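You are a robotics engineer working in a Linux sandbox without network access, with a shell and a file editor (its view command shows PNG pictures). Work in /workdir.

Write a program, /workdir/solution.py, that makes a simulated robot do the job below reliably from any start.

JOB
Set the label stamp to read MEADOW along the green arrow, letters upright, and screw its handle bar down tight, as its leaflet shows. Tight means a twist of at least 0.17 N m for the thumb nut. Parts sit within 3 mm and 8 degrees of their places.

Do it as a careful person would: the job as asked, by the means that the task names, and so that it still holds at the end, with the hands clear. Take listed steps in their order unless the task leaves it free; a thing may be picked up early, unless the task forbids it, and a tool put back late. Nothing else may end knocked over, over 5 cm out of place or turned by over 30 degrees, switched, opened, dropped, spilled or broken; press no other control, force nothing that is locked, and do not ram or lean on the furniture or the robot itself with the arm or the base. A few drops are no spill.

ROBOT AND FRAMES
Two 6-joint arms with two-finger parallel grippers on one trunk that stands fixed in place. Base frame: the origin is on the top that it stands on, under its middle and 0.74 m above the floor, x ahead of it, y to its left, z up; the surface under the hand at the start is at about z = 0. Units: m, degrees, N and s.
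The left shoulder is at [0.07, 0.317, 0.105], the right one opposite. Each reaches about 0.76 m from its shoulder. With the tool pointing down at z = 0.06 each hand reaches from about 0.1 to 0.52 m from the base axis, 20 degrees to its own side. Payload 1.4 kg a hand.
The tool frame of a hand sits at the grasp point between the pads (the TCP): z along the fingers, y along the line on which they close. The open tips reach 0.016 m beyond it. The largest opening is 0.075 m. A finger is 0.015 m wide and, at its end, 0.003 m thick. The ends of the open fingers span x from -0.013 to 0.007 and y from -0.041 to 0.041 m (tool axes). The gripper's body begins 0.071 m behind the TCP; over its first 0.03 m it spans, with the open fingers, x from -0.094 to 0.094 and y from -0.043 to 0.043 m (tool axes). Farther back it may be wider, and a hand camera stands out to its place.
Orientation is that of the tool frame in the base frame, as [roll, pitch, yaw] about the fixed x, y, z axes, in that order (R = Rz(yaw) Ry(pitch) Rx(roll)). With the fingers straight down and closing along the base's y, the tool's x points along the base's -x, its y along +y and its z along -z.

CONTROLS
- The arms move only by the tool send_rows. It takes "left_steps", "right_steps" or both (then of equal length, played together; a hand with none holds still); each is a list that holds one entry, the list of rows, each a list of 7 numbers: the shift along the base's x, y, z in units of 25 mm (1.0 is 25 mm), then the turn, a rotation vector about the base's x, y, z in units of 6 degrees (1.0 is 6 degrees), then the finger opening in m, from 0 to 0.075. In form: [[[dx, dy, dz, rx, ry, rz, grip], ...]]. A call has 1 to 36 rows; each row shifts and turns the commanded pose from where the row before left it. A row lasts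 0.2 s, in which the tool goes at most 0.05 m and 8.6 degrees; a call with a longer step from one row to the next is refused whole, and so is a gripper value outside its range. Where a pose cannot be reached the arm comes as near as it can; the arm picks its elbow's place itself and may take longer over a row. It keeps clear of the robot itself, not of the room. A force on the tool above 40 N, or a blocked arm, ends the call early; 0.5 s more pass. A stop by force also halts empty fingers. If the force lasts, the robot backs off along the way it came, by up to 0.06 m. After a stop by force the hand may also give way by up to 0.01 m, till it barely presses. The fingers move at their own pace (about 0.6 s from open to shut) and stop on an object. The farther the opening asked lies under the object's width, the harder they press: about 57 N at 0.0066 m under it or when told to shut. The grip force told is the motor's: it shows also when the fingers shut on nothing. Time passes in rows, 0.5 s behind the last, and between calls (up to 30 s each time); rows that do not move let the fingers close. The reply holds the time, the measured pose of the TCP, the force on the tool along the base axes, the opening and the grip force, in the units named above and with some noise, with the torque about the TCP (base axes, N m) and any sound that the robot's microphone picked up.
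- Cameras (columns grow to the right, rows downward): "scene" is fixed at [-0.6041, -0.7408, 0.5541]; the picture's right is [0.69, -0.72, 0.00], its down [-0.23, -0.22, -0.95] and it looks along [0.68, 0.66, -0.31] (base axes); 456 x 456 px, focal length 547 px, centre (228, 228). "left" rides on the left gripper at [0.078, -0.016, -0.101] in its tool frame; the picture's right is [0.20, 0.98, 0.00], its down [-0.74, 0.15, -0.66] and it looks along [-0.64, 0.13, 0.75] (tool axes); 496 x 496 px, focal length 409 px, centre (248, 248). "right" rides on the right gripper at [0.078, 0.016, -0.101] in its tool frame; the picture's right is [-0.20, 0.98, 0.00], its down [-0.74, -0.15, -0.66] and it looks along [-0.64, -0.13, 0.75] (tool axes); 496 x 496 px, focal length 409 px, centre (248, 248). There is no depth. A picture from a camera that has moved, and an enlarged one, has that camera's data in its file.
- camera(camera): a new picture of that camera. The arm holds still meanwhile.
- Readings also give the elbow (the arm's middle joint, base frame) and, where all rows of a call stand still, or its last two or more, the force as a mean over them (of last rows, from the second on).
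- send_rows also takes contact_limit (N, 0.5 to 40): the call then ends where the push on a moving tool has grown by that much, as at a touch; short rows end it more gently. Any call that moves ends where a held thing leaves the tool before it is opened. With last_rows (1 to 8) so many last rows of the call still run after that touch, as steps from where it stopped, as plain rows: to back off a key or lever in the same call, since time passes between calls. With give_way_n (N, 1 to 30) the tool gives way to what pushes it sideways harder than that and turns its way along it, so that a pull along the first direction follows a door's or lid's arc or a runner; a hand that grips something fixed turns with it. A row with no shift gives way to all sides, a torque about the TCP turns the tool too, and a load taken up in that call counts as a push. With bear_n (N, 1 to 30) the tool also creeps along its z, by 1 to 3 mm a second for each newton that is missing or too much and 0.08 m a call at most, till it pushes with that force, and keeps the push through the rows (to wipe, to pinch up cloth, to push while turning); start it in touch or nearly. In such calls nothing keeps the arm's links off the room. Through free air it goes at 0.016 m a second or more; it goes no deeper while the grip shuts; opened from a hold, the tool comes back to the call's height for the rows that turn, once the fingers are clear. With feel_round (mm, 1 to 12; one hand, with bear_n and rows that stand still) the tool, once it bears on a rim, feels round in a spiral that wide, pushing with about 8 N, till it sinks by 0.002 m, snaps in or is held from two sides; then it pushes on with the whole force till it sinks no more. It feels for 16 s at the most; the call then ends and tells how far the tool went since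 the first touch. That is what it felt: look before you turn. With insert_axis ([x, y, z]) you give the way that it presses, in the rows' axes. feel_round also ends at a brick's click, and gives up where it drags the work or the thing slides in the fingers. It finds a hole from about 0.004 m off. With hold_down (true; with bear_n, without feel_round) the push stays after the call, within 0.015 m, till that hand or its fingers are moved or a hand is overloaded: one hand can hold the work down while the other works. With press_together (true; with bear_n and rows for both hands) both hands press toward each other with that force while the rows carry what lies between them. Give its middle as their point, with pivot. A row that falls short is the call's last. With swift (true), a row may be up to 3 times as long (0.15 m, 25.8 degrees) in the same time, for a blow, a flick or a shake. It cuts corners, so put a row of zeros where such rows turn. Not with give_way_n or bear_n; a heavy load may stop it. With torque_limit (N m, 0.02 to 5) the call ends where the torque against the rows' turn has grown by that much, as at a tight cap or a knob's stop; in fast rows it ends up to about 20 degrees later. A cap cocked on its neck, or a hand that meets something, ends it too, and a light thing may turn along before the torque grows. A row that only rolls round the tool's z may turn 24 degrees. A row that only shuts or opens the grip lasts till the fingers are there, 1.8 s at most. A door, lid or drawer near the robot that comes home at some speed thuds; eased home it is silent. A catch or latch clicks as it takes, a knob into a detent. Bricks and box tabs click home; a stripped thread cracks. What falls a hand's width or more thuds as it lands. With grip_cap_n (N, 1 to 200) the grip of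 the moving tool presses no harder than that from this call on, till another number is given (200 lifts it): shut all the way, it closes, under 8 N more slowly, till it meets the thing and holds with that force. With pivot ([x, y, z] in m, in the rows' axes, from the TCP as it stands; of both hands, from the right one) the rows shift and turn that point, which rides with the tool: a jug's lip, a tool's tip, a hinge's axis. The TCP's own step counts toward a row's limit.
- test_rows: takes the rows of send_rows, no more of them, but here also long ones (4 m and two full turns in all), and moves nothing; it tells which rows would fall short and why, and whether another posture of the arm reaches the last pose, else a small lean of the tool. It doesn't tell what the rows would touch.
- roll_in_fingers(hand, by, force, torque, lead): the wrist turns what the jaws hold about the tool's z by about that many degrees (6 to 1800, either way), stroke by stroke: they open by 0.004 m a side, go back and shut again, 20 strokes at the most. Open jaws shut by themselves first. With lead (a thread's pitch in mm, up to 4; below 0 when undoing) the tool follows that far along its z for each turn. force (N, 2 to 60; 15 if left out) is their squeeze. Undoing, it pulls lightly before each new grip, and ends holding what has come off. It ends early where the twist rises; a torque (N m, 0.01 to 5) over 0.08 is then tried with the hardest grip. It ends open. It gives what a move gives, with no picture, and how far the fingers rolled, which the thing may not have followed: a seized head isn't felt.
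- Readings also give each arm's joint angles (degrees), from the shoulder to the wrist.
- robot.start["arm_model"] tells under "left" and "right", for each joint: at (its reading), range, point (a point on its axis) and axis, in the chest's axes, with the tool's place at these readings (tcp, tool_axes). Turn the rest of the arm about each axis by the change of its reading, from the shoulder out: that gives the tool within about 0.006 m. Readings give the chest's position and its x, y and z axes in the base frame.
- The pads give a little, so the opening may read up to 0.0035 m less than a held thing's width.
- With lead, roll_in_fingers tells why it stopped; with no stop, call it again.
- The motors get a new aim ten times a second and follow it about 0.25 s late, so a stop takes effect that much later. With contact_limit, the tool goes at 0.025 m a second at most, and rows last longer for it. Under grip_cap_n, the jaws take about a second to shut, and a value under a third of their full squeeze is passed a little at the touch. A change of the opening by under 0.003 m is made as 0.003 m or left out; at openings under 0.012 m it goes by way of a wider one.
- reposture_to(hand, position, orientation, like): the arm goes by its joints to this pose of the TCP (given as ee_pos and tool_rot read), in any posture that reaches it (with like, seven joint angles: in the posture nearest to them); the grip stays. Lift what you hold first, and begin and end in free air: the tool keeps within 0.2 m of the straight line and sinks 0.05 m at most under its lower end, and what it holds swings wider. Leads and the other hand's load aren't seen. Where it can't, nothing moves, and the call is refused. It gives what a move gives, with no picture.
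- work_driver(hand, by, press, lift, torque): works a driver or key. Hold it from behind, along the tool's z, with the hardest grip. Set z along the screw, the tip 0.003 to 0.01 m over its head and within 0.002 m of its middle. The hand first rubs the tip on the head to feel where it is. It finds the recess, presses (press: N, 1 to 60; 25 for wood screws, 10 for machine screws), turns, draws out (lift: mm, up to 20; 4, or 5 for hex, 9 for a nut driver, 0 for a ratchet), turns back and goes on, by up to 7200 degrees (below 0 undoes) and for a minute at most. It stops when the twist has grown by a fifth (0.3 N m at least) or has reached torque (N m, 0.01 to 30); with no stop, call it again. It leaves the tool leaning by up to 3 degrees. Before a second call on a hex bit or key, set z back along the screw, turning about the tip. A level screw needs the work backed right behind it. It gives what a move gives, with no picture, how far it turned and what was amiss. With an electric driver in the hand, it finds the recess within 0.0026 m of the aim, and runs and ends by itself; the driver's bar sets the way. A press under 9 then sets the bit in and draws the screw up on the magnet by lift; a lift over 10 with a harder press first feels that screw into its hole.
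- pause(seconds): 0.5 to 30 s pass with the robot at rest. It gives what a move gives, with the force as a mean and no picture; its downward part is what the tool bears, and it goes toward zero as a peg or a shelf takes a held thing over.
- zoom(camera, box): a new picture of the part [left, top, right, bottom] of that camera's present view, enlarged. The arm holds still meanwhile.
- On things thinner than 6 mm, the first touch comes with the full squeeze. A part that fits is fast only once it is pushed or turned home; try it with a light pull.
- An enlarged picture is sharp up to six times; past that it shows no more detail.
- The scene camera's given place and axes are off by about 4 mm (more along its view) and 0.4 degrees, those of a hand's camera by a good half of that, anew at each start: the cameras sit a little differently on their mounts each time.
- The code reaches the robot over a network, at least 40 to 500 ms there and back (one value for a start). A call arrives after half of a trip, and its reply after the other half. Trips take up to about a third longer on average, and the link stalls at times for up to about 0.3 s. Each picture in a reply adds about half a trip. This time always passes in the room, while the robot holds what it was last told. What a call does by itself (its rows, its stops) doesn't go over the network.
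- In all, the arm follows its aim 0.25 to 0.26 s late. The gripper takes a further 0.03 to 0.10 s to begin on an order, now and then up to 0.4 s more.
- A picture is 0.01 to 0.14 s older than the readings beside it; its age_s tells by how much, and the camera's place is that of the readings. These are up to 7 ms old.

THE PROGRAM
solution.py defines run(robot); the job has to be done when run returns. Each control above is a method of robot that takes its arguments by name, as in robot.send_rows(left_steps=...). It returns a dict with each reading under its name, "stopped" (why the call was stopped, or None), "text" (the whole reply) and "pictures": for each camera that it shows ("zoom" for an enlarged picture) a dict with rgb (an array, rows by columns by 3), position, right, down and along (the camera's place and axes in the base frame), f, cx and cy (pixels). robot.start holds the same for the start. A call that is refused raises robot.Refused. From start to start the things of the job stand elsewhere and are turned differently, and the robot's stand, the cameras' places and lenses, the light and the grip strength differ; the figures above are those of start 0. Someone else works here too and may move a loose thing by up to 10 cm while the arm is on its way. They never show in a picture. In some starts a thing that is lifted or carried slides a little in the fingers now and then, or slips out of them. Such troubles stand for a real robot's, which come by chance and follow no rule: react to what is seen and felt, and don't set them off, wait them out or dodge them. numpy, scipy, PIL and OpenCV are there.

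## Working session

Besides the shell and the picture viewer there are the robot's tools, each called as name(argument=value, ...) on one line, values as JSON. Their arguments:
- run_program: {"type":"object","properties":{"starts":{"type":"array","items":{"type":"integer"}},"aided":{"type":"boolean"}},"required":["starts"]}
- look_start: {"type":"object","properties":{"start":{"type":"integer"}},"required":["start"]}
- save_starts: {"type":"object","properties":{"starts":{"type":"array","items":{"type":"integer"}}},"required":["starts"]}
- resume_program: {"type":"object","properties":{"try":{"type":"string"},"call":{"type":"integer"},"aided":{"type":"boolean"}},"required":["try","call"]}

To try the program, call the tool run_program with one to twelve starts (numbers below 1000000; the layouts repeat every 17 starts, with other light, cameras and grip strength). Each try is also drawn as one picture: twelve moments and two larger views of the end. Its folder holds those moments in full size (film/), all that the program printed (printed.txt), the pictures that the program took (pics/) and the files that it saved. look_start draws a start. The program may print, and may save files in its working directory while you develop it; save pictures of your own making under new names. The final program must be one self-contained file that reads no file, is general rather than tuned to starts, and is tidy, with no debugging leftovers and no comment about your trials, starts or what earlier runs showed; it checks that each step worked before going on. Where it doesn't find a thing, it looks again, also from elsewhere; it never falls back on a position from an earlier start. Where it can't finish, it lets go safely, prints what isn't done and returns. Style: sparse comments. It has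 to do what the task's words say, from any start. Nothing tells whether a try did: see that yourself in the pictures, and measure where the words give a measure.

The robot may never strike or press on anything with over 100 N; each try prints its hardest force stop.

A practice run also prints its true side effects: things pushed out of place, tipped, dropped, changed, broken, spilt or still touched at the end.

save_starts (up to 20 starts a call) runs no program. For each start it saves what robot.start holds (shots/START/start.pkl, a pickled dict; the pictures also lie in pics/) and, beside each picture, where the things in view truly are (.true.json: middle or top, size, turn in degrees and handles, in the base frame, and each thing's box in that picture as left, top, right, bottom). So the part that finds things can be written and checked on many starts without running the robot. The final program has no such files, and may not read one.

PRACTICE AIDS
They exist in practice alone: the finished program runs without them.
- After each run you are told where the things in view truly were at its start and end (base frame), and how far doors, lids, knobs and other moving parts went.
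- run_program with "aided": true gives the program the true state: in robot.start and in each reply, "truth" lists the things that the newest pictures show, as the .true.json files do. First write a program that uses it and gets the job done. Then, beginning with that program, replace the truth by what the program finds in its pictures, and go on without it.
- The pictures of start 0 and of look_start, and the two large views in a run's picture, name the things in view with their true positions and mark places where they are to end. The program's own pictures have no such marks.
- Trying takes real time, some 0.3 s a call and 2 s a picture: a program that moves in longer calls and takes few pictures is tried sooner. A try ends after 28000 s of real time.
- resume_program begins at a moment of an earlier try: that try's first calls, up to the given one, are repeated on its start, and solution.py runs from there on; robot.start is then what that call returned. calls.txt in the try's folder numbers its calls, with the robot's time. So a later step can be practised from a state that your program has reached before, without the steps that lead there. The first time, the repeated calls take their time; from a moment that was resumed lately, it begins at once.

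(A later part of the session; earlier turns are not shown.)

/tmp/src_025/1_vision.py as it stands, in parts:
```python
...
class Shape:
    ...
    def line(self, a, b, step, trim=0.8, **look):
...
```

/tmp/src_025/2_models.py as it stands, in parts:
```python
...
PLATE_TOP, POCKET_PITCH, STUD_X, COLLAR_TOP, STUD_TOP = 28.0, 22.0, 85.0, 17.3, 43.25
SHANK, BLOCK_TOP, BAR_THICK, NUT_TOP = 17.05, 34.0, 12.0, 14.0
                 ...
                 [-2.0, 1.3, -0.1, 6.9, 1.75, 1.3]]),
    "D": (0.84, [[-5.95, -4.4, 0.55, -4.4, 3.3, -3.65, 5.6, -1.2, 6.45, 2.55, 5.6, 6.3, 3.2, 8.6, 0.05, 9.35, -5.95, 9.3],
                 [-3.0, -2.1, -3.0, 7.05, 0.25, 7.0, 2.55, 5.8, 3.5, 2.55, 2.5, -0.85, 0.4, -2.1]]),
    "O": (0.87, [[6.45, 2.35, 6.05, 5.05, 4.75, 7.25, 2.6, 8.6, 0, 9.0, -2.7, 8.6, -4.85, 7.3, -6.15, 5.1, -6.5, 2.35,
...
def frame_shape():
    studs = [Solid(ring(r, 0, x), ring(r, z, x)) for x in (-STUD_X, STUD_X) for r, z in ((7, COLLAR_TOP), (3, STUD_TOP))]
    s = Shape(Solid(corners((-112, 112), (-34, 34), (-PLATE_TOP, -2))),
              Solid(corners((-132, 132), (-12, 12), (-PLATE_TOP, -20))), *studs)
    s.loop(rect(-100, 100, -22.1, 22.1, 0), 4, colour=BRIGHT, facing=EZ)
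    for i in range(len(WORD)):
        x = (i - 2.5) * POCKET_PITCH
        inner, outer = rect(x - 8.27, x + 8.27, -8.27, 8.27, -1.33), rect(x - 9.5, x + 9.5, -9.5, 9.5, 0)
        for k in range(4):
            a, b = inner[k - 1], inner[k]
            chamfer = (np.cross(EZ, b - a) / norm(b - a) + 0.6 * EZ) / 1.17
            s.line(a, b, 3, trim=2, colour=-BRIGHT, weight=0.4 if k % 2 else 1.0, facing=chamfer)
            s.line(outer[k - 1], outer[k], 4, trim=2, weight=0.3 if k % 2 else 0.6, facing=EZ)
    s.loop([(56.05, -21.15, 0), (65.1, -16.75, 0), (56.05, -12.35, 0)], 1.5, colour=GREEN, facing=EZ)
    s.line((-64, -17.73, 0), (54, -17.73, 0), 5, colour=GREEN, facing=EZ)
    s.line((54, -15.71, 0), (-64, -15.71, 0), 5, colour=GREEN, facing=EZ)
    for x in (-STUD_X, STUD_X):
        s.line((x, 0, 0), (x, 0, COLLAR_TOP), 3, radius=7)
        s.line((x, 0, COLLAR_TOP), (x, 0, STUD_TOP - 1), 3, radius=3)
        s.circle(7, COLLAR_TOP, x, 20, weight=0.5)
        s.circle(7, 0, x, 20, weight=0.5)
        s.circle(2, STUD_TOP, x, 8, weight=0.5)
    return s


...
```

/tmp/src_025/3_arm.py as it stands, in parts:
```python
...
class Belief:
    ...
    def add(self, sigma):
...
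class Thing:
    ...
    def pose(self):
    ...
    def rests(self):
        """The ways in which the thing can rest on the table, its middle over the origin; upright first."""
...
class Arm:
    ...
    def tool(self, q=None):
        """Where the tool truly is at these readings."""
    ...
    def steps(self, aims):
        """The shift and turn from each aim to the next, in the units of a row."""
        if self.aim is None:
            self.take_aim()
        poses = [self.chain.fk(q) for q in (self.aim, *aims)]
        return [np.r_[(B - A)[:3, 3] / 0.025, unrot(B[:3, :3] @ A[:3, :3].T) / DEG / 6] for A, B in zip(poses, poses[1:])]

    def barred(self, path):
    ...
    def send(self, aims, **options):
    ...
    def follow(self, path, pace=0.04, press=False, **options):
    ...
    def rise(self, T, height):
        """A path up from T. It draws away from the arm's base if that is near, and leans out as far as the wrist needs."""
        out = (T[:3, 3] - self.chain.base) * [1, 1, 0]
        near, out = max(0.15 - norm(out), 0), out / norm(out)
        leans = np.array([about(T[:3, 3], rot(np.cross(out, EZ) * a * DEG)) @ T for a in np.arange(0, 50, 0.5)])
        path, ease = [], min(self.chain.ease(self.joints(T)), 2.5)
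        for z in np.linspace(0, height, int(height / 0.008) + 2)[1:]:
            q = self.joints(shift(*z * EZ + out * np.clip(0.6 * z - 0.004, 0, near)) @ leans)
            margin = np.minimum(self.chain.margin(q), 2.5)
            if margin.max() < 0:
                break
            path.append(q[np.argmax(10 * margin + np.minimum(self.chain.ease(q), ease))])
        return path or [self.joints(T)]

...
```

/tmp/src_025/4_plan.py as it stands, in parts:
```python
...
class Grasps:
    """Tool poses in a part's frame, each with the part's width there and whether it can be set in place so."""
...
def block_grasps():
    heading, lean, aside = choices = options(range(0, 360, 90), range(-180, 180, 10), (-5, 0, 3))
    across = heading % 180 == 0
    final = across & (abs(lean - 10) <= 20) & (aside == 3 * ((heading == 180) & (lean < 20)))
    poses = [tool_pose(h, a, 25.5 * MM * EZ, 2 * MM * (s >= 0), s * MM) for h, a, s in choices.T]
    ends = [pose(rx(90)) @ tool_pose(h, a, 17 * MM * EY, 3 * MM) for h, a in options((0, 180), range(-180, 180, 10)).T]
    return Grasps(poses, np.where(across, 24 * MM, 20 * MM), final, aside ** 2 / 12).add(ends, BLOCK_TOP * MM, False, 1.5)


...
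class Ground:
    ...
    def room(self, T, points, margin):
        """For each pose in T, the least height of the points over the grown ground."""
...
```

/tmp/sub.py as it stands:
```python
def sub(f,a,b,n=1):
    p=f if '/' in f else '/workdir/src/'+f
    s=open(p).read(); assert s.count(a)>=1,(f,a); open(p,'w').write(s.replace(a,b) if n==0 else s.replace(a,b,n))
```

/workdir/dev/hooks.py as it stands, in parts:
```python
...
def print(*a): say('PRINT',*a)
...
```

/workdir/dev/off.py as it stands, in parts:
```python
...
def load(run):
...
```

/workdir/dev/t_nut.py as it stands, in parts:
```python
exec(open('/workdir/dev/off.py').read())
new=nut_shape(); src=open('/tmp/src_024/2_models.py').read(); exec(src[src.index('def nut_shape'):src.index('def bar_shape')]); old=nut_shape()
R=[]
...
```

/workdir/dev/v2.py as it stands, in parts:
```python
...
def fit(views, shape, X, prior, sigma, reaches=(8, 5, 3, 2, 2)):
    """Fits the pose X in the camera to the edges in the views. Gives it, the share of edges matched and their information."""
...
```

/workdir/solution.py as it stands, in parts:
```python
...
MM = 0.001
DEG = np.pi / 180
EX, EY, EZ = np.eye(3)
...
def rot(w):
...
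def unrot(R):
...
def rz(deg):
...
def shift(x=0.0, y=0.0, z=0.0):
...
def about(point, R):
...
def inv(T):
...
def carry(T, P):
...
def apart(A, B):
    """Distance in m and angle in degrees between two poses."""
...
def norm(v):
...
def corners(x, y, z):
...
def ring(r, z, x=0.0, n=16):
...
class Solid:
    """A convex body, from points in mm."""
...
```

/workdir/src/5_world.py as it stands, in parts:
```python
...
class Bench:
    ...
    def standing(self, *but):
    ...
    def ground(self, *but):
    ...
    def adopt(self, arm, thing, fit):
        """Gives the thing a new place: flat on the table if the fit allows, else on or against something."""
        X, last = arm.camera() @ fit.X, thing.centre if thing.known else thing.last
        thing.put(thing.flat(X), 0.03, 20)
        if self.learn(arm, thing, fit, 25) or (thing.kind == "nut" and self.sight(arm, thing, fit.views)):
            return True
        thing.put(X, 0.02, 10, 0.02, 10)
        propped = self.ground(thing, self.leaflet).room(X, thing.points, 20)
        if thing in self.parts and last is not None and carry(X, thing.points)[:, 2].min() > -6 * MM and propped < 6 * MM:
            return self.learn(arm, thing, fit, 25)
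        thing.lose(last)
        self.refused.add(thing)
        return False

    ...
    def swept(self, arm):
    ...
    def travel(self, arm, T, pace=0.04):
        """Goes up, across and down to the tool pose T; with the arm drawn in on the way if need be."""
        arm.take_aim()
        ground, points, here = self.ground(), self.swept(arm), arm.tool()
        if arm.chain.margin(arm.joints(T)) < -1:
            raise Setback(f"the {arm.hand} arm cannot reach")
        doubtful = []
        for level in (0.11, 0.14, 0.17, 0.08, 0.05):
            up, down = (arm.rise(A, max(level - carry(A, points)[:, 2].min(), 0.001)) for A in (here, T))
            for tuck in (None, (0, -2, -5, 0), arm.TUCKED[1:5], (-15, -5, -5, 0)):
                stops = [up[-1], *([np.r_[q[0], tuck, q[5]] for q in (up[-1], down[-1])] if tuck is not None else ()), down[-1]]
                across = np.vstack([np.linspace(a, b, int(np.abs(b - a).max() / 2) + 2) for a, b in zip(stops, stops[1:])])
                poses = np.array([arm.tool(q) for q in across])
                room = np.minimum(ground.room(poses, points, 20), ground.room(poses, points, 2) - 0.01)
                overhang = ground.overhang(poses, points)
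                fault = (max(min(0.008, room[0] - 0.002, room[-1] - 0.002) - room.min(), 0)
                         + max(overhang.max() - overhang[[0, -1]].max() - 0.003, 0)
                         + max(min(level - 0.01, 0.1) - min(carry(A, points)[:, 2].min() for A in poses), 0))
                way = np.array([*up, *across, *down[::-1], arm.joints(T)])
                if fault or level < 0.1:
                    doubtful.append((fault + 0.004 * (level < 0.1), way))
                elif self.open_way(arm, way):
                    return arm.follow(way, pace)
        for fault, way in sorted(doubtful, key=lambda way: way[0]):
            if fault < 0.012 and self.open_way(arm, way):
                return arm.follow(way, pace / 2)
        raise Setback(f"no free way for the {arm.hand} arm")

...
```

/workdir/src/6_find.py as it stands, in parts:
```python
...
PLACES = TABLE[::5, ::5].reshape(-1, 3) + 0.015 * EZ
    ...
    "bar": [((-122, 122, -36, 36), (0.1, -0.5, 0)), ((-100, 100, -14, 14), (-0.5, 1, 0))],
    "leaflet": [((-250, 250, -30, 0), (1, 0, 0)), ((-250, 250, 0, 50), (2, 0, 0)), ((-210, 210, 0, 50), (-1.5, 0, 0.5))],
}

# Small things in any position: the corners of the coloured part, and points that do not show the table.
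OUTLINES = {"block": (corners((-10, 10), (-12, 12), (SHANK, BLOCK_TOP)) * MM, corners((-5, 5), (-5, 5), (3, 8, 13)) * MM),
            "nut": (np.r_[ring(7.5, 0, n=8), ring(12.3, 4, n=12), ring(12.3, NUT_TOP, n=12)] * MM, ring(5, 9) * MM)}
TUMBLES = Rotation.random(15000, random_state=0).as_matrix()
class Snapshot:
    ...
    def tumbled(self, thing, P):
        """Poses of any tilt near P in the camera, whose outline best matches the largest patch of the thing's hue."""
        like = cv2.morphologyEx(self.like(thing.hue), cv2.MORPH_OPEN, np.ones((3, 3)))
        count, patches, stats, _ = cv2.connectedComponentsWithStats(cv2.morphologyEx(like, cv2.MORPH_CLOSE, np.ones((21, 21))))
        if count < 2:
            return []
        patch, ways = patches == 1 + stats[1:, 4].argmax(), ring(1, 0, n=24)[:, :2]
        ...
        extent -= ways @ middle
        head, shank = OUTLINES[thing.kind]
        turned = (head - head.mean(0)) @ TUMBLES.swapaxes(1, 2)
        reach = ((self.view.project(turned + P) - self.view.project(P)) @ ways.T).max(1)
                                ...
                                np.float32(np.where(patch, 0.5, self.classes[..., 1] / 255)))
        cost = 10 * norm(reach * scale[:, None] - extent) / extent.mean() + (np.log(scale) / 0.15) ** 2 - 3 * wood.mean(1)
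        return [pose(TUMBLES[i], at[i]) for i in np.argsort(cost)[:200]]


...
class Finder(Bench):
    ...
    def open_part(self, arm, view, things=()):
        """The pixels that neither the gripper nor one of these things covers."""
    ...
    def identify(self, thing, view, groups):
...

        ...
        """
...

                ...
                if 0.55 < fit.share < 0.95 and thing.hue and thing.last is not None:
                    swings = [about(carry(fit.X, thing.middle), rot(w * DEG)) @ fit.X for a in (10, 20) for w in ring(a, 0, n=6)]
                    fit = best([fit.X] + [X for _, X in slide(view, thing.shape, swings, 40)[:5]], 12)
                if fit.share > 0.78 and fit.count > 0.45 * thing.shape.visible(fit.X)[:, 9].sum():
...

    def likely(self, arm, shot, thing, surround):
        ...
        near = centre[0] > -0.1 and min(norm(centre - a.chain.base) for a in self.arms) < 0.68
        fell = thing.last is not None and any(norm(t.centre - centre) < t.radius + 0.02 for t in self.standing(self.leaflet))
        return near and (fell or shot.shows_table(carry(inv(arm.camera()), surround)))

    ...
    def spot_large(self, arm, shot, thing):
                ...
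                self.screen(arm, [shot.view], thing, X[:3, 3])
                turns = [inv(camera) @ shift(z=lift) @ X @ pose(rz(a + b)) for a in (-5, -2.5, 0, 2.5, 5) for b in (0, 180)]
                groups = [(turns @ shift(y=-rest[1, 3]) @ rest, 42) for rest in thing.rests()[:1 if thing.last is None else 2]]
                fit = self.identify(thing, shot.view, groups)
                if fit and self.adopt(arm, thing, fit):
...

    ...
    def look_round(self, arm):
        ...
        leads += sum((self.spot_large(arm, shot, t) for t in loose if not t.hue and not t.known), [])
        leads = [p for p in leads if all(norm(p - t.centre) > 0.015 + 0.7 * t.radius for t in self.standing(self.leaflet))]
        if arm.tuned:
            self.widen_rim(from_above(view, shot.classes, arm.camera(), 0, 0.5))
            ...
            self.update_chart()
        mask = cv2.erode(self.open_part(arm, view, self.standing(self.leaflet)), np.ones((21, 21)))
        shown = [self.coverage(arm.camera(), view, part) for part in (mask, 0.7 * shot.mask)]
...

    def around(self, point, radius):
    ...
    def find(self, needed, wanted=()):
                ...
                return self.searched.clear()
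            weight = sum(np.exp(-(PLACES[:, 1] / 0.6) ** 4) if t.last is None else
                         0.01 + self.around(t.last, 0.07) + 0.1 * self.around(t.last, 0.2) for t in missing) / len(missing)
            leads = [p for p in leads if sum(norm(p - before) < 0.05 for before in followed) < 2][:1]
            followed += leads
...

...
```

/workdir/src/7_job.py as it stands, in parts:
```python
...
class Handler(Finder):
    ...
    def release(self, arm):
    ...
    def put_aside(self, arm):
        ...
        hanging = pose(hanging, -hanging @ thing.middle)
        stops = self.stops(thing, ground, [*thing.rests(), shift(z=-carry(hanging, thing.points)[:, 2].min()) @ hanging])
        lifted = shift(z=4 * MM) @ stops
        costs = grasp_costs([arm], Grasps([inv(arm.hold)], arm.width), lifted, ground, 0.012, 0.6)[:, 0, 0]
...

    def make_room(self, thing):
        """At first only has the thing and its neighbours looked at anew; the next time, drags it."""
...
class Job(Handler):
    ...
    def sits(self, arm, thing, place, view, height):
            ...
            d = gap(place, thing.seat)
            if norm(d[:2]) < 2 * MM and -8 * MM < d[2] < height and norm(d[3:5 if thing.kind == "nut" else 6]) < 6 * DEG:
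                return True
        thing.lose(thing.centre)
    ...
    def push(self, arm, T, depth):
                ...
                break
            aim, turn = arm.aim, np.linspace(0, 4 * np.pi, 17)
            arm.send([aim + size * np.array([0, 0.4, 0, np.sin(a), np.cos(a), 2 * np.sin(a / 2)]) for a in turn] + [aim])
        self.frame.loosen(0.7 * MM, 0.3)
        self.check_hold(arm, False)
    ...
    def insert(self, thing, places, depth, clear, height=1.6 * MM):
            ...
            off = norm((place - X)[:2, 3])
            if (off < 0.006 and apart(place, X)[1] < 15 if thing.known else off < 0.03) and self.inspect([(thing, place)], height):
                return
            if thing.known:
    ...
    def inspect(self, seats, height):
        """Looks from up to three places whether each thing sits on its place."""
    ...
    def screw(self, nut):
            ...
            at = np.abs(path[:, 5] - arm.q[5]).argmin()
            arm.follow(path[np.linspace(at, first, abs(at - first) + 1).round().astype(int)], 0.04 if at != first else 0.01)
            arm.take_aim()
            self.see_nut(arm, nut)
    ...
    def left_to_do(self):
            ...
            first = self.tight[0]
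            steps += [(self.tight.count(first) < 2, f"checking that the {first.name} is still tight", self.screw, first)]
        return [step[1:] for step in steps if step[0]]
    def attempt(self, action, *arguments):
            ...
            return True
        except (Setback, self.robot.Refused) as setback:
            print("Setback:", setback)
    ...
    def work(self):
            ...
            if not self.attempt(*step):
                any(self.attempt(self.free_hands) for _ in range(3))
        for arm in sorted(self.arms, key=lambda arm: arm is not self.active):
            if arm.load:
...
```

```bash
cd /workdir; cp -r src /tmp/src_029; cat > /tmp/p5.py <<'EOF'
exec(open('/tmp/sub.py').read())
sub('2_models.py','''5.6, 6.3, 3.2, 8.6, 0.05, 9.35, -5.95, 9.3],''','''5.6, 6.3, 3.2, 8.6, 0.05, 9.35,
                  -5.95, 9.3],''')
sub('2_models.py','''    studs = [Solid(ring(r, 0, x), ring(r, z, x)) for x in (-STUD_X, STUD_X) for r, z in ((7, COLLAR_TOP), (3, STUD_TOP))]''','''    studs = [Solid(ring(r, 0, x), ring(r, z, x))
             for x in (-STUD_X, STUD_X) for r, z in ((7, COLLAR_TOP), (3, STUD_TOP))]''')
sub('3_arm.py','''        return [np.r_[(B - A)[:3, 3] / 0.025, unrot(B[:3, :3] @ A[:3, :3].T) / DEG / 6] for A, B in zip(poses, poses[1:])]''','''        return [np.r_[(B - A)[:3, 3] / 0.025, unrot(B[:3, :3] @ A[:3, :3].T) / DEG / 6]
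                for A, B in zip(poses, poses[1:])]''')
sub('3_arm.py','''A path up from T. It draws away from the arm's base if that is near, and leans out as far as the wrist needs.''','''A path up from T that draws away from the arm's base if near, and leans out as far as the wrist needs.''')
sub('4_plan.py','''    return Grasps(poses, np.where(across, 24 * MM, 20 * MM), final, aside ** 2 / 12).add(ends, BLOCK_TOP * MM, False, 1.5)''','''    sides = Grasps(poses, np.where(across, 24 * MM, 20 * MM), final, aside ** 2 / 12)
    return sides.add(ends, BLOCK_TOP * MM, False, 1.5)''')
sub('5_world.py','''        propped = self.ground(thing, self.leaflet).room(X, thing.points, 20)
        if thing in self.parts and last is not None and carry(X, thing.points)[:, 2].min() > -6 * MM and propped < 6 * MM:
''','''        propped = self.ground(thing, self.leaflet).room(X, thing.points, 20) < 6 * MM
        if thing in self.parts and last is not None and propped and carry(X, thing.points)[:, 2].min() > -6 * MM:
''')
sub('5_world.py','''                stops = [up[-1], *([np.r_[q[0], tuck, q[5]] for q in (up[-1], down[-1])] if tuck is not None else ()), down[-1]]
                across = np.vstack([np.linspace(a, b, int(np.abs(b - a).max() / 2) + 2) for a, b in zip(stops, stops[1:])])
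''','''                drawn_in = [] if tuck is None else [np.r_[q[0], tuck, q[5]] for q in (up[-1], down[-1])]
                legs = zip([up[-1], *drawn_in], [*drawn_in, down[-1]])
                across = np.vstack([np.linspace(a, b, int(np.abs(b - a).max() / 2) + 2) for a, b in legs])
''')
sub('6_find.py','''    "leaflet": [((-250, 250, -30, 0), (1, 0, 0)), ((-250, 250, 0, 50), (2, 0, 0)), ((-210, 210, 0, 50), (-1.5, 0, 0.5))],''','''    "leaflet": [((-250, 250, -30, 0), (1, 0, 0)), ((-250, 250, 0, 50), (2, 0, 0)),
                ((-210, 210, 0, 50), (-1.5, 0, 0.5))],''')
sub('6_find.py','''OUTLINES = {"block": (corners((-10, 10), (-12, 12), (SHANK, BLOCK_TOP)) * MM, corners((-5, 5), (-5, 5), (3, 8, 13)) * MM),
            "nut": (np.r_[ring(7.5, 0, n=8), ring(12.3, 4, n=12), ring(12.3, NUT_TOP, n=12)] * MM, ring(5, 9) * MM)}''','''OUTLINES = {"block": (corners((-10, 10), (-12, 12), (SHANK, BLOCK_TOP)), corners((-5, 5), (-5, 5), (3, 8, 13))),
            "nut": (np.r_[ring(7.5, 0, n=8), ring(12.3, 4, n=12), ring(12.3, NUT_TOP, n=12)], ring(5, 9))}''')
sub('6_find.py','''# Small things in any position: the corners of the coloured part, and points that do not show the table.''','''# Small things, in mm: the corners of the coloured part, and points that look like wood where they show beside it.''')
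sub('6_find.py','''        count, patches, stats, _ = cv2.connectedComponentsWithStats(cv2.morphologyEx(like, cv2.MORPH_CLOSE, np.ones((21, 21))))
''','''        like = cv2.morphologyEx(like, cv2.MORPH_CLOSE, np.ones((21, 21)))
        count, patches, stats, _ = cv2.connectedComponentsWithStats(like)
''')
sub('6_find.py','''        head, shank = OUTLINES[thing.kind]
''','''        head, shank = (points * MM for points in OUTLINES[thing.kind])
''')
sub('6_find.py','''        cost = 10 * norm(reach * scale[:, None] - extent) / extent.mean() + (np.log(scale) / 0.15) ** 2 - 3 * wood.mean(1)
''','''        misfit = norm(reach * scale[:, None] - extent) / extent.mean()
        cost = 10 * misfit + (np.log(scale) / 0.15) ** 2 - 3 * wood.mean(1)
''')
sub('6_find.py','''                    swings = [about(carry(fit.X, thing.middle), rot(w * DEG)) @ fit.X for a in (10, 20) for w in ring(a, 0, n=6)]
''','''                    middle = carry(fit.X, thing.middle)
                    swings = [about(middle, rot(w * DEG)) @ fit.X for a in (10, 20) for w in ring(a, 0, n=6)]
''')
sub('6_find.py','''        fell = thing.last is not None and any(norm(t.centre - centre) < t.radius + 0.02 for t in self.standing(self.leaflet))
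        return near and (fell or shot''','''        beside = any(norm(t.centre - centre) < t.radius + 0.02 for t in self.standing(self.leaflet))
        return near and ((beside and thing.last is not None) or shot''')
sub('6_find.py','''                turns = [inv(camera) @ shift(z=lift) @ X @ pose(rz(a + b)) for a in (-5, -2.5, 0, 2.5, 5) for b in (0, 180)]
                groups = [(turns @ shift(y=-rest[1, 3]) @ rest, 42) for rest in thing.rests()[:1 if thing.last is None else 2]]
''','''                turns = [X @ pose(rz(a + b), lift * EZ) for a in (-5, -2.5, 0, 2.5, 5) for b in (0, 180)]
                groups = [(inv(camera) @ turns @ shift(y=-rest[1, 3]) @ rest, 42)
                          for rest in thing.rests()[:1 if thing.last is None else 2]]
''')
sub('6_find.py','''        leads = [p for p in leads if all(norm(p - t.centre) > 0.015 + 0.7 * t.radius for t in self.standing(self.leaflet))]
''','''        known = self.standing(self.leaflet)
        leads = [p for p in leads if all(norm(p - t.centre) > 0.015 + 0.7 * t.radius for t in known)]
''')
sub('6_find.py','''self.open_part(arm, view, self.standing(self.leaflet))''','''self.open_part(arm, view, known)''')
sub('6_find.py','''            weight = sum(np.exp(-(PLACES[:, 1] / 0.6) ** 4) if t.last is None else
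                         0.01 + self.around(t.last, 0.07) + 0.1 * self.around(t.last, 0.2) for t in missing) / len(missing)
''','''            weight = np.mean([np.exp(-(PLACES[:, 1] / 0.6) ** 4) if t.last is None else
                              0.01 + self.around(t.last, 0.07) + 0.1 * self.around(t.last, 0.2) for t in missing], 0)
''')
sub('7_job.py','''        stops = self.stops(thing, ground, [*thing.rests(), shift(z=-carry(hanging, thing.points)[:, 2].min()) @ hanging])
''','''        hanging[2, 3] -= carry(hanging, thing.points)[:, 2].min()
        stops = self.stops(thing, ground, [*thing.rests(), hanging])
''')
sub('7_job.py','''            if norm(d[:2]) < 2 * MM and -8 * MM < d[2] < height and norm(d[3:5 if thing.kind == "nut" else 6]) < 6 * DEG:
''','''            turned = norm(d[3:5] if thing.kind == "nut" else d[3:])
            if norm(d[:2]) < 2 * MM and -8 * MM < d[2] < height and turned < 6 * DEG:
''')
sub('7_job.py','''            aim, turn = arm.aim, np.linspace(0, 4 * np.pi, 17)
            arm.send([aim + size * np.array([0, 0.4, 0, np.sin(a), np.cos(a), 2 * np.sin(a / 2)]) for a in turn] + [aim])
''','''            wiggle = [(0, 0.4, 0, np.sin(a), np.cos(a), 2 * np.sin(a / 2)) for a in np.linspace(0, 4 * np.pi, 17)]
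            arm.send([*arm.aim + size * np.array(wiggle), arm.aim])
''')
sub('7_job.py','''            if (off < 0.006 and apart(place, X)[1] < 15 if thing.known else off < 0.03) and self.inspect([(thing, place)], height):
''','''            near = (off < 0.006 and apart(place, X)[1] < 15) if thing.known else off < 0.03
            if near and self.inspect([(thing, place)], height):
''')
sub('7_job.py','''            arm.follow(path[np.linspace(at, first, abs(at - first) + 1).round().astype(int)], 0.04 if at != first else 0.01)
''','''            back = np.linspace(at, first, abs(at - first) + 1).round().astype(int)
            arm.follow(path[back], 0.04 if at != first else 0.01)
''')
sub('7_job.py','''f"checking that the {first.name} is still tight"''','''f"retightening the {first.name}"''')
sub('7_job.py','''        except (Setback, self.robot.Refused) as setback:''','''        except (Setback, self.robot.Refused, ValueError, IndexError, cv2.error) as setback:''')
EOF
python3 /tmp/p5.py; ./build.sh; awk 'length>120{print FILENAME":"FNR": "length}' src/*.py; grep -n "#" solution.py | grep -v "# ------"
```

```text
1921 solution.py
116:        self.low[2] = max(self.low[2], -62)  # a straighter elbow no longer holds its aim
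326:            # Neighbouring edges err alike, so all of them count as only a few.
373:# A hue is a complex number: red against blue, and green against both; 0 is grey.
377:# Moves that leave a thing looking much the same.
382:# How much smaller a letter is on the front face, and its outlines on the top face with the ink to their left.
624:    # Joint offsets, sag, play and passing errors in degrees; then the base's pose and the hand's turn.
634:        # How far each joint trails its aim when it moves up and when it moves down.
1027:        if thing.kind == "nut":  # its spin cannot be seen
1031:        noise[3, 3] += (3 * DEG) ** 2 * (thing.kind == "bar")  # its roll is easily misjudged
1148:# Large things from above: rectangles in mm, painted in turn with how much table, wood and other colours speak for them.
1157:# Small things, in mm: the corners of the coloured part, and points that look like wood where they show beside it.
1676:    # The torque reading at which a nut is left; it includes the wrist's friction.
1743:        for _ in range(2):  # it may be there already, if it slipped out just above
1903:                # A stubborn letter lets others go first; the leaflet sets them three at a time.
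```

```bash
cd /workdir; cat > /tmp/tw.py <<'EOF'
exec(open('/workdir/dev/off.py').read())
for run in sorted(glob.glob('/workdir/runs/02[0147]_*')):
    try: st,L,C=load(run)
    except Exception: continue
    out={}
    for n,e in C.items():
        if e[2]=='send_rows' and 'torque_limit' in e[3] and not e[4]['stopped']:
            h=[k for k in e[3] if 'steps' in k][0].split('_')[0]
            out.setdefault(h,[]).append(e[4][h+'_wrist_torque'][2])
    T=[l.split('tighten ')[1].split()[0] for l in open(run+'/trace.txt') if '] tighten' in l]
    print(run[-11:],{h:(len(v),np.percentile(v,[10,50,90]).round(2).tolist()) for h,v in out.items()},T)
EOF
python3 /tmp/tw.py; grep -h "\] tighten" runs/027*/trace.txt | cut -c1-170 | head -24
```

```text
020_start37 {'right': (20, [0.03, 0.05, 0.08]), 'left': (18, [0.0, 0.03, 0.07])} ['0.4', '0.4', '0.4']
020_start41 {'right': (18, [0.01, 0.04, 0.07]), 'left': (18, [0.01, 0.04, 0.08])} ['0.39', '0.41', '0.38']
020_start43 {'right': (38, [0.01, 0.04, 0.07])} ['0.39', '0.37', '0.4']
020_start44 {'right': (20, [0.0, 0.03, 0.06]), 'left': (22, [0.01, 0.04, 0.08])} ['0.39', '0.36', '0.38']
020_start49 {'right': (38, [0.0, 0.03, 0.07])} ['0.31', '0.41', '0.38', '0.42']
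020_start50 {'left': (18, [-0.0, 0.03, 0.05]), 'right': (18, [0.02, 0.04, 0.06])} ['0.37', '0.36', '0.36']
021_start52 {'right': (20, [-0.0, 0.04, 0.08]), 'left': (18, [-0.01, 0.05, 0.06])} ['0.39', '0.38', '0.42']
021_start53 {'right': (18, [-0.01, 0.02, 0.05]), 'left': (20, [0.02, 0.04, 0.08])} ['0.4', '0.4', '0.41']
021_start57 {'right': (36, [0.01, 0.04, 0.07])} ['0.36', '0.38', '0.4']
021_start59 {'right': (18, [0.0, 0.04, 0.08]), 'left': (18, [-0.0, 0.04, 0.08])} ['0.4', '0.39', '0.39']
021_start62 {'right': (20, [0.01, 0.05, 0.08]), 'left': (18, [-0.0, 0.04, 0.09])} ['0.36', '0.36', '0.37', '0.41', '0.43']
021_start64 {'left': (20, [-0.01, 0.04, 0.05]), 'right': (18, [0.01, 0.03, 0.06])} ['0.4', '0.37', '0.38']
024_start68 {} []
024_start72 {} []
024_start75 {} []
024_start77 {'right': (38, [0.0, 0.04, 0.07])} ['0.41', '0.36', '0.38']
024_start80 {} []
024_start82 {} []
27_start102 {'left': (40, [0.0, 0.04, 0.08])} ['0.39', '0.38', '0.4']
27_start103 {'right': (20, [0.01, 0.02, 0.09]), 'left': (18, [0.01, 0.05, 0.06])} ['0.36', '0.36', '0.4']
27_start104 {'right': (20, [0.01, 0.04, 0.07]), 'left': (20, [0.01, 0.06, 0.08])} ['0.36', '0.36', '0.42']
27_start106 {'right': (36, [-0.0, 0.04, 0.06])} ['0.36', '0.4', '0.36']
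27_start107 {'right': (20, [-0.0, 0.03, 0.06]), 'left': (20, [0.0, 0.05, 0.07])} ['0.37', '0.36', '0.38']
27_start108 {'right': (38, [0.01, 0.04, 0.08])} ['0.39', '0.41', '0.41']
[532 938s] tighten 0.39 turned 15.8 w 0.0235 [0.2, 0.24, 0.22, 0.25, 0.29, 0.31, 0.36, 0.28, 0.33, 0.41, 0.25, 0.41, 0.36]
[717 1349s] tighten 0.38 turned 14.4 w 0.0235 [0.19, 0.21, 0.24, 0.22, 0.26, 0.31, 0.35, 0.37, 0.29, 0.42, 0.33]
[741 1380s] tighten 0.4 turned 10.7 w 0.0231 [0.31, 0.3, 0.23, 0.21, 0.34, 0.33, 0.41, 0.39]
[535 918s] tighten 0.36 turned 18.6 w 0.0237 [0.11, 0.15, 0.16, 0.2, 0.2, 0.21, 0.29, 0.26, 0.32, 0.36, 0.29, 0.4, 0.32]
[722 1336s] tighten 0.36 turned 18.2 w 0.0237 [0.16, 0.18, 0.21, 0.26, 0.22, 0.27, 0.29, 0.29, 0.34, 0.34, 0.36, 0.37]
[744 1366s] tighten 0.4 turned 5.6 w 0.0231 [0.2, 0.25, 0.36, 0.31, 0.43, 0.36]
[553 967s] tighten 0.36 turned 18.0 w 0.023 [0.2, 0.19, 0.2, 0.25, 0.24, 0.29, 0.33, 0.33, 0.34, 0.36, 0.3, 0.41, 0.31]
[732 1374s] tighten 0.36 turned 27.5 w 0.023 [0.18, 0.17, 0.2, 0.19, 0.26, 0.28, 0.27, 0.3, 0.32, 0.33, 0.35, 0.29, 0.3, 0.31, 0.32, 0.41, 0.32]
[751 1401s] tighten 0.42 turned 1.7 w 0.0237 [0.34, 0.43, 0.4]
[507 930s] tighten 0.36 turned 18.0 w 0.0237 [0.17, 0.21, 0.21, 0.24, 0.24, 0.3, 0.29, 0.32, 0.31, 0.36, 0.3, 0.38, 0.35]
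[673 1340s] tighten 0.4 turned 22.3 w 0.0231 [0.2, 0.22, 0.26, 0.27, 0.3, 0.24, 0.25, 0.27, 0.31, 0.33, 0.34, 0.37, 0.3, 0.43, 0.36]
[694 1368s] tighten 0.36 turned 10.9 w 0.0231 [0.31, 0.3, 0.22, 0.25, 0.27, 0.3, 0.41, 0.32]
[551 1016s] tighten 0.37 turned 16.6 w 0.0232 [0.13, 0.19, 0.22, 0.25, 0.28, 0.3, 0.25, 0.32, 0.36, 0.29, 0.4, 0.34]
[727 1457s] tighten 0.36 turned 17.7 w 0.0232 [0.18, 0.22, 0.17, 0.23, 0.24, 0.29, 0.26, 0.35, 0.35, 0.37, 0.3, 0.43, 0.29]
[744 1480s] tighten 0.38 turned 2.1 w 0.0232 [0.3, 0.43, 0.32]
[605 1016s] tighten 0.39 turned 15.9 w 0.0235 [0.17, 0.21, 0.24, 0.28, 0.26, 0.29, 0.34, 0.39, 0.29, 0.35, 0.39, 0.38]
[771 1402s] tighten 0.41 turned 14.6 w 0.0238 [0.23, 0.25, 0.27, 0.33, 0.33, 0.35, 0.36, 0.33, 0.38, 0.32, 0.44, 0.38]
[796 1431s] tighten 0.41 turned 12.3 w 0.023 [0.31, 0.25, 0.23, 0.14, 0.22, 0.29, 0.37, 0.26, 0.44, 0.38]
```

```bash
cd /workdir; cat > /tmp/p6.py <<'EOF'
exec(open('/tmp/sub.py').read())
sub('7_job.py','''    def make_room(self, thing):''','''    def let_go(self):
        """The last resort: lowers a load straight down onto what is under it."""
        arm = self.active
        if arm.load:
            room = self.ground().room(arm.tool(), self.swept(arm), 2)
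            arm.follow(arm.line(shift(z=-room) @ arm.tool()), 0.008)
            self.release(arm)

    def make_room(self, thing):''')
sub('7_job.py','''                any(self.attempt(self.free_hands) for _ in range(3))
''','''                any(self.attempt(action) for action in (self.free_hands, self.free_hands, self.let_go))
''')
EOF
python3 /tmp/p6.py; ./build.sh x6; sed -n '/    def attempt/,$p' src/7_job.py
```

```text
2063 solution.py
    def attempt(self, action, *arguments):
        try:
            action(*arguments)
            return True
        except (Setback, self.robot.Refused, ValueError, IndexError, cv2.error) as setback:
            print("Setback:", setback)
            for arm in self.arms:
                arm.aim = arm.aim if isinstance(setback, Setback) else None
            return False

    def work(self):
        tries = Counter()
        while self.left_to_do() and not any(arm.load for arm in self.arms):
            steps = self.left_to_do()
            if steps[0][1] == self.set_letter:
                # A stubborn letter lets others go first; the leaflet sets them three at a time.
                steps = sorted((step for step in steps if step[1] == self.set_letter),
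                               key=lambda step: tries[step[0]] // 3 + self.blocks.index(step[2]) // 3 * 2)
            words, *step = steps[0]
            tries[words] += 1
            if tries[words] > 12:
                break
            if not self.attempt(*step):
                any(self.attempt(action) for action in (self.free_hands, self.free_hands, self.let_go))
        for arm in sorted(self.arms, key=lambda arm: arm is not self.active):
            if arm.load:
                self.attempt(self.release, arm)
            self.attempt(self.park, arm)
        left = [words for words, *_ in self.left_to_do()]
        print("Not done: " + "; ".join(left) if left else "Done: the stamp reads MEADOW and both thumb nuts are tight.")


def run(robot):
    Job(robot).work()
```

run_program(starts=[109,111,112,113,114,115], aided=true)

```text
start 109: the program ran to its end; ended at 1435 s after 729 calls; force stops 0; side effects: none; picture: runs/030_start109/film.png
truly, at the start (base frame, m): letter block middle [0.535, 0.213, 0.017], turned -43.0 degrees; letter block middle [0.445, -0.011, 0.017], turned 63.0 degrees; letter block middle [0.276, -0.081, 0.017], turned -127.0 degrees; letter block middle [0.366, 0.279, 0.017], turned 11.0 degrees; letter block middle [0.203, 0.071, 0.017], turned 158.0 degrees; letter block middle [0.163, -0.069, 0.017], turned 23.0 degrees; handle bar middle [0.196, -0.2, 0.032], turned -19.0 degrees; thumb nut middle [0.432, -0.184, 0.007], turned -36.0 degrees; thumb nut middle [0.366, -0.358, 0.007], turned -108.0 degrees; letter holder middle [0.337, 0.155, 0.009], turned -90.0 degrees; stamp frame middle [0.352, -0.09, 0.044], turned -90.0 degrees; stamp leaflet middle [0.608, -0.058, 0.133], turned -80.0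 degrees
truly, at the end (base frame, m): letter block middle [0.353, -0.035, 0.028], turned -90.0 degrees; letter block middle [0.353, -0.057, 0.028], turned -90.0 degrees; letter block middle [0.352, -0.078, 0.028], turned -90.0 degrees; letter block middle [0.352, -0.1, 0.028], turned -90.0 degrees; letter block middle [0.352, -0.123, 0.028], turned -90.0 degrees; letter block middle [0.352, -0.145, 0.028], turned -90.0 degrees; handle bar middle [0.352, -0.09, 0.077], turned -90.0 degrees; thumb nut middle [0.353, -0.005, 0.064], turned -46.0 degrees; thumb nut middle [0.351, -0.175, 0.064], turned 71.0 degrees; toy lantern middle [0.242, -0.661, 0.049], turned -90.0 degrees; letter holder middle [0.337, 0.155, 0.009], turned -90.0 degrees; toadstool stem middle [0.242, -0.703, 0.033], turned -90.0 degrees; toadstool cap middle [0.332, -0.69, 0.01], turned -90.0 degrees; peg holder middle [0.242, -0.745, 0.01], turned -90.0 degrees; stamp frame middle [0.352, -0.09, 0.044], turned -90.0 degrees; toadstool cap middle [0.377, -0.75, 0.01], turned -90.0 degrees
calls 729 pics 208 real 885s cpu 103s rss 297MB
[729 1434s] PRINT Done: the stamp reads MEADOW and both thumb nuts are tight.

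start 111: the program ran to its end; ended at 1353 s after 736 calls; force stops 0; side effects: none; picture: runs/030_start111/film.png
truly, at the start (base frame, m): letter block middle [0.39, 0.292, 0.017], turned 2.0 degrees; letter block middle [0.172, 0.006, 0.017], turned 19.0 degrees; letter block middle [0.256, 0.269, 0.017], turned 72.0 degrees; letter block middle [0.232, 0.084, 0.017], turned 14.0 degrees; letter block middle [0.323, 0.303, 0.017], turned 169.0 degrees; letter block middle [0.426, -0.082, 0.017], turned 163.0 degrees; handle bar middle [0.379, -0.48, 0.032], turned 143.0 degrees; thumb nut middle [0.274, 0.014, 0.007], turned 77.0 degrees; thumb nut middle [0.234, -0.255, 0.007], turned 152.0 degrees; letter holder middle [0.337, 0.155, 0.009], turned -90.0 degrees; stamp frame middle [0.352, -0.09, 0.044], turned -90.0 degrees; stamp leaflet middle [0.567, 0.002, 0.133], turned -88.0 degrees; toy lantern middle [0.242, -0.661, 0.049], turned -90.0 degrees; toadstool cap middle [0.332, -0.69, 0.01], turned -90.0 degrees; toadstool stem middle [0.242, -0.703, 0.033], turned -90.0 degrees
truly, at the end (base frame, m): letter block middle [0.352, -0.1, 0.028], turned -90.0 degrees; letter block middle [0.352, -0.122, 0.028], turned -90.0 degrees; letter block middle [0.352, -0.145, 0.028], turned -90.0 degrees; handle bar middle [0.352, -0.09, 0.077], turned 90.0 degrees; thumb nut middle [0.351, -0.175, 0.064], turned -147.0 degrees; thumb nut middle [0.353, -0.005, 0.064], turned 52.0 degrees; toy lantern middle [0.242, -0.661, 0.049], turned -90.0 degrees; toadstool stem middle [0.242, -0.703, 0.033], turned -90.0 degrees; letter holder middle [0.337, 0.155, 0.009], turned -90.0 degrees; toadstool cap middle [0.332, -0.69, 0.01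], turned -90.0 degrees; toadstool stem middle [0.242, -0.745, 0.033], turned -90.0 degrees; peg holder middle [0.242, -0.745, 0.01], turned -90.0 degrees; stamp frame middle [0.352, -0.09, 0.044], turned -90.0 degrees; chimney pot middle [0.242, -0.787, 0.027], turned -90.0 degrees
calls 736 pics 224 real 863s cpu 94s rss 306MB
[230 337s] PRINT Setback: the letter O is not where it was
[298 442s] PRINT Setback: the right arm stopped in row 5 (right hand): the held thing left the tool; the commanded pose is now the measured one
[736 1353s] PRINT Done: the stamp reads MEADOW and both thumb nuts are tight.

start 112: the program ran to its end; ended at 1230 s after 676 calls; force stops 0; side effects: none; picture: runs/030_start112/film.png
truly, at the start (base frame, m): letter block middle [0.469, 0.242, 0.017], turned -24.0 degrees; letter block middle [0.281, -0.007, 0.017], turned 39.0 degrees; letter block middle [0.469, -0.09, 0.017], turned -147.0 degrees; letter block middle [0.264, -0.093, 0.017], turned -79.0 degrees; letter block middle [0.162, 0.138, 0.017], turned -73.0 degrees; letter block middle [0.547, 0.24, 0.017], turned -11.0 degrees; handle bar middle [0.394, -0.308, 0.032], turned -15.0 degrees; thumb nut middle [0.145, -0.129, 0.007], turned 177.0 degrees; letter holder middle [0.337, 0.205, 0.009], turned -90.0 degrees; stamp frame middle [0.352, -0.04, 0.044], turned -90.0 degrees; stamp leaflet middle [0.612, -0.011, 0.133], turned -87.0 degrees; toy lantern middle [0.242, -0.611, 0.049], turned -90.0 degrees; toadstool stem middle [0.242, -0.653, 0.033], turned -90.0 degrees; toadstool cap middle [0.377, -0.7, 0.01], turned -90.0 degrees; toadstool stem middle [0.242, -0.695, 0.033], turned -90.0 degrees; peg holder middle [0.242, -0.695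, 0.01], turned -90.0 degrees
truly, at the end (base frame, m): letter block middle [0.352, 0.016, 0.028], turned -90.0 degrees; letter block middle [0.352, -0.006, 0.028], turned -90.0 degrees; letter block middle [0.352, -0.029, 0.028], turned -91.0 degrees; letter block middle [0.352, -0.05, 0.028], turned -90.0 degrees; letter block middle [0.352, -0.094, 0.028], turned -90.0 degrees; handle bar middle [0.351, -0.04, 0.077], turned -90.0 degrees; thumb nut middle [0.353, 0.045, 0.064], turned -75.0 degrees; thumb nut middle [0.352, -0.125, 0.064], turned 166.0 degrees; toy lantern middle [0.242, -0.611, 0.049], turned -90.0 degrees; toadstool stem middle [0.242, -0.653, 0.033], turned -90.0 degrees; letter holder middle [0.337, 0.205, 0.009], turned -90.0 degrees; toadstool stem middle [0.242, -0.695, 0.033], turned -90.0 degrees; toadstool cap middle [0.332, -0.64, 0.01], turned -90.0 degrees; peg holder middle [0.242, -0.695, 0.01], turned -90.0 degrees; chimney pot middle [0.242, -0.737, 0.027], turned -90.0 degrees; toadstool cap middle [0.377, -0.7, 0.01], turned -90.0 degrees
calls 676 pics 200 real 828s cpu 80s rss 294MB
[676 1230s] PRINT Done: the stamp reads MEADOW and both thumb nuts are tight.

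start 113: the program ran to its end; ended at 1438 s after 816 calls; force stops 0; side effects: none; picture: runs/030_start113/film.png
truly, at the start (base frame, m): letter block middle [0.136, 0.234, 0.017], turned 4.0 degrees; letter block middle [0.492, 0.084, 0.017], turned -109.0 degrees; letter block middle [0.458, 0.25, 0.017], turned 3.0 degrees; letter block middle [0.435, 0.43, 0.017], turned -5.0 degrees; letter block middle [0.254, 0.138, 0.017], turned 23.0 degrees; letter block middle [0.224, -0.008, 0.017], turned 31.0 degrees; handle bar middle [0.223, -0.195, 0.032], turned -19.0 degrees; thumb nut middle [0.452, -0.027, 0.007], turned 178.0 degrees; thumb nut middle [0.379, -0.114, 0.007], turned -32.0 degrees; letter holder middle [0.337, 0.305, 0.009], turned -90.0 degrees; stamp frame middle [0.352, 0.06, 0.044], turned -90.0 degrees; toy lantern middle [0.242, -0.511, 0.049], turned -90.0 degrees; toadstool stem middle [0.242, -0.553, 0.033], turned -90.0 degrees; toadstool stem middle [0.242, -0.595, 0.033], turned -90.0 degrees; peg holder middle [0.242, -0.595, 0.01], turned -90.0 degrees; stamp leaflet middle [0.637, 0.014, 0.133], turned -91.0 degrees
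truly, at the end (base frame, m): letter block middle [0.352, 0.115, 0.028], turned -90.0 degrees; letter block middle [0.352, 0.093, 0.028], turned -90.0 degrees; letter block middle [0.352, 0.071, 0.028], turned -90.0 degrees; letter block middle [0.352, 0.048, 0.028], turned -90.0 degrees; letter block middle [0.352, 0.026, 0.028], turned -90.0 degrees; letter block middle [0.351, 0.005, 0.028], turned -90.0 degrees; handle bar middle [0.352, 0.059, 0.077], turned -90.0 degrees; thumb nut middle [0.353, 0.145, 0.064], turned 23.0 degrees; thumb nut middle [0.351, -0.025, 0.064], turned -57.0 degrees; toy lantern middle [0.242, -0.511, 0.049], turned -90.0 degrees; toadstool stem middle [0.242, -0.553, 0.033], turned -90.0 degrees; toadstool stem middle [0.242, -0.595, 0.033], turned -90.0 degrees; letter holder middle [0.337, 0.305, 0.009], turned -90.0 degrees; peg holder middle [0.242, -0.595, 0.01], turned -90.0 degrees; chimney pot middle [0.242, -0.637, 0.027], turned -90.0 degrees; toadstool stem middle [0.242, -0.679, 0.033], turned -90.0 degrees
calls 816 pics 245 real 943s cpu 163s rss 349MB
[816 1438s] PRINT Done: the stamp reads MEADOW and both thumb nuts are tight.

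start 114: the program ran to its end; ended at 1557 s after 746 calls; force stops 0; side effects: none; picture: runs/030_start114/film.png
truly, at the start (base frame, m): letter block middle [0.263, -0.014, 0.017], turned -140.0 degrees; letter block middle [0.228, -0.129, 0.017], turned 17.0 degrees; letter block middle [0.443, 0.042, 0.017], turned 22.0 degrees; letter block middle [0.228, 0.022, 0.01], turned 21.0 degrees; letter block middle [0.448, -0.097, 0.017], turned 131.0 degrees; handle bar middle [0.463, -0.318, 0.032], turned -103.0 degrees; thumb nut middle [0.33, -0.339, 0.007], turned -121.0 degrees; thumb nut middle [0.275, -0.431, 0.007], turned -32.0 degrees; stamp frame middle [0.352, -0.14, 0.044], turned -90.0 degrees; letter holder middle [0.333, 0.099, 0.009], turned -93.0 degrees; stamp leaflet middle [0.617, -0.17, 0.133], turned -92.0 degrees; plant feed carton middle [0.392, 0.665, 0.01], turned -82.0 degrees; coir tablet middle [0.317, 0.67, 0.01], turned -90.0 degrees; charcoal carton middle [0.237, 0.665, 0.01], turned -96.0 degrees
truly, at the end (base frame, m): letter block middle [0.352, -0.173, 0.028], turned -90.0 degrees; letter block middle [0.351, -0.195, 0.028], turned -90.0 degrees; handle bar middle [0.352, -0.139, 0.077], turned -91.0 degrees; thumb nut middle [0.351, -0.225, 0.064], turned -4.0 degrees; moss tin middle [0.157, 0.665, 0.01], turned -70.0 degrees; charcoal carton middle [0.237, 0.665, 0.01], turned -96.0 degrees; toy lantern middle [0.242, -0.711, 0.049], turned -90.0 degrees; coir tablet middle [0.317, 0.67, 0.01], turned -90.0 degrees; stamp frame middle [0.352, -0.14, 0.044], turned -90.0 degrees; letter holder middle [0.333, 0.099, 0.009], turned -93.0 degrees; toadstool stem middle [0.242, -0.753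, 0.033], turned -90.0 degrees; plant feed carton middle [0.392, 0.665, 0.01], turned -82.0 degrees; toadstool cap middle [0.332, -0.74, 0.01], turned -90.0 degrees; toadstool stem middle [0.242, -0.795, 0.033], turned -90.0 degrees; peg holder middle [0.242, -0.795, 0.01], turned -90.0 degrees
calls 746 pics 213 real 932s cpu 89s rss 293MB
[73 140s] PRINT Setback: the letter M has moved
[746 1556s] PRINT Done: the stamp reads MEADOW and both thumb nuts are tight.

start 115: the program ran to its end; ended at 1577 s after 797 calls; force stops 0; side effects: none; picture: runs/030_start115/film.png
truly, at the start (base frame, m): letter block middle [0.436, 0.177, 0.017], turned 23.0 degrees; letter block middle [0.162, 0.075, 0.017], turned 53.0 degrees; letter block middle [0.528, 0.117, 0.017], turned 20.0 degrees; letter block middle [0.421, -0.113, 0.017], turned -14.0 degrees; letter block middle [0.275, 0.034, 0.017], turned -44.0 degrees; letter block middle [0.27, -0.013, 0.017], turned -109.0 degrees; handle bar middle [0.189, -0.49, 0.032], turned 45.0 degrees; thumb nut middle [0.204, -0.011, 0.007], turned -175.0 degrees; thumb nut middle [0.199, -0.351, 0.007], turned -93.0 degrees; letter holder middle [0.337, 0.155, 0.009], turned -90.0 degrees; stamp frame middle [0.352, -0.09, 0.044], turned -90.0 degrees; stamp leaflet middle [0.631, -0.149, 0.133], turned -86.0 degrees; toy lantern middle [0.242, -0.661, 0.049], turned -90.0 degrees; toadstool stem middle [0.242, -0.703, 0.033], turned -90.0 degrees
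truly, at the end (base frame, m): letter block middle [0.353, -0.035, 0.028], turned -90.0 degrees; letter block middle [0.353, -0.057, 0.028], turned -90.0 degrees; letter block middle [0.352, -0.079, 0.028], turned -90.0 degrees; letter block middle [0.352, -0.102, 0.028], turned -90.0 degrees; letter block middle [0.352, -0.123, 0.028], turned -90.0 degrees; handle bar middle [0.351, -0.09, 0.077], turned 90.0 degrees; thumb nut middle [0.353, -0.005, 0.064], turned -13.0 degrees; thumb nut middle [0.352, -0.175, 0.064], turned -155.0 degrees; toy lantern middle [0.242, -0.661, 0.049], turned -90.0 degrees; letter holder middle [0.337, 0.155, 0.009], turned -90.0 degrees; toadstool stem middle [0.242, -0.703, 0.033], turned -90.0 degrees; toadstool stem middle [0.242, -0.745, 0.033], turned -90.0 degrees; toadstool cap middle [0.332, -0.69, 0.01], turned -90.0 degrees; peg holder middle [0.242, -0.745, 0.01], turned -90.0 degrees; stamp frame middle [0.352, -0.09, 0.044], turned -90.0 degrees; toadstool cap middle [0.377, -0.75, 0.01], turned -90.0 degrees
calls 797 pics 235 real 902s cpu 102s rss 309MB
[225 377s] PRINT Setback: cannot make out the frame
[797 1576s] PRINT Done: the stamp reads MEADOW and both thumb nuts are tight.
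```

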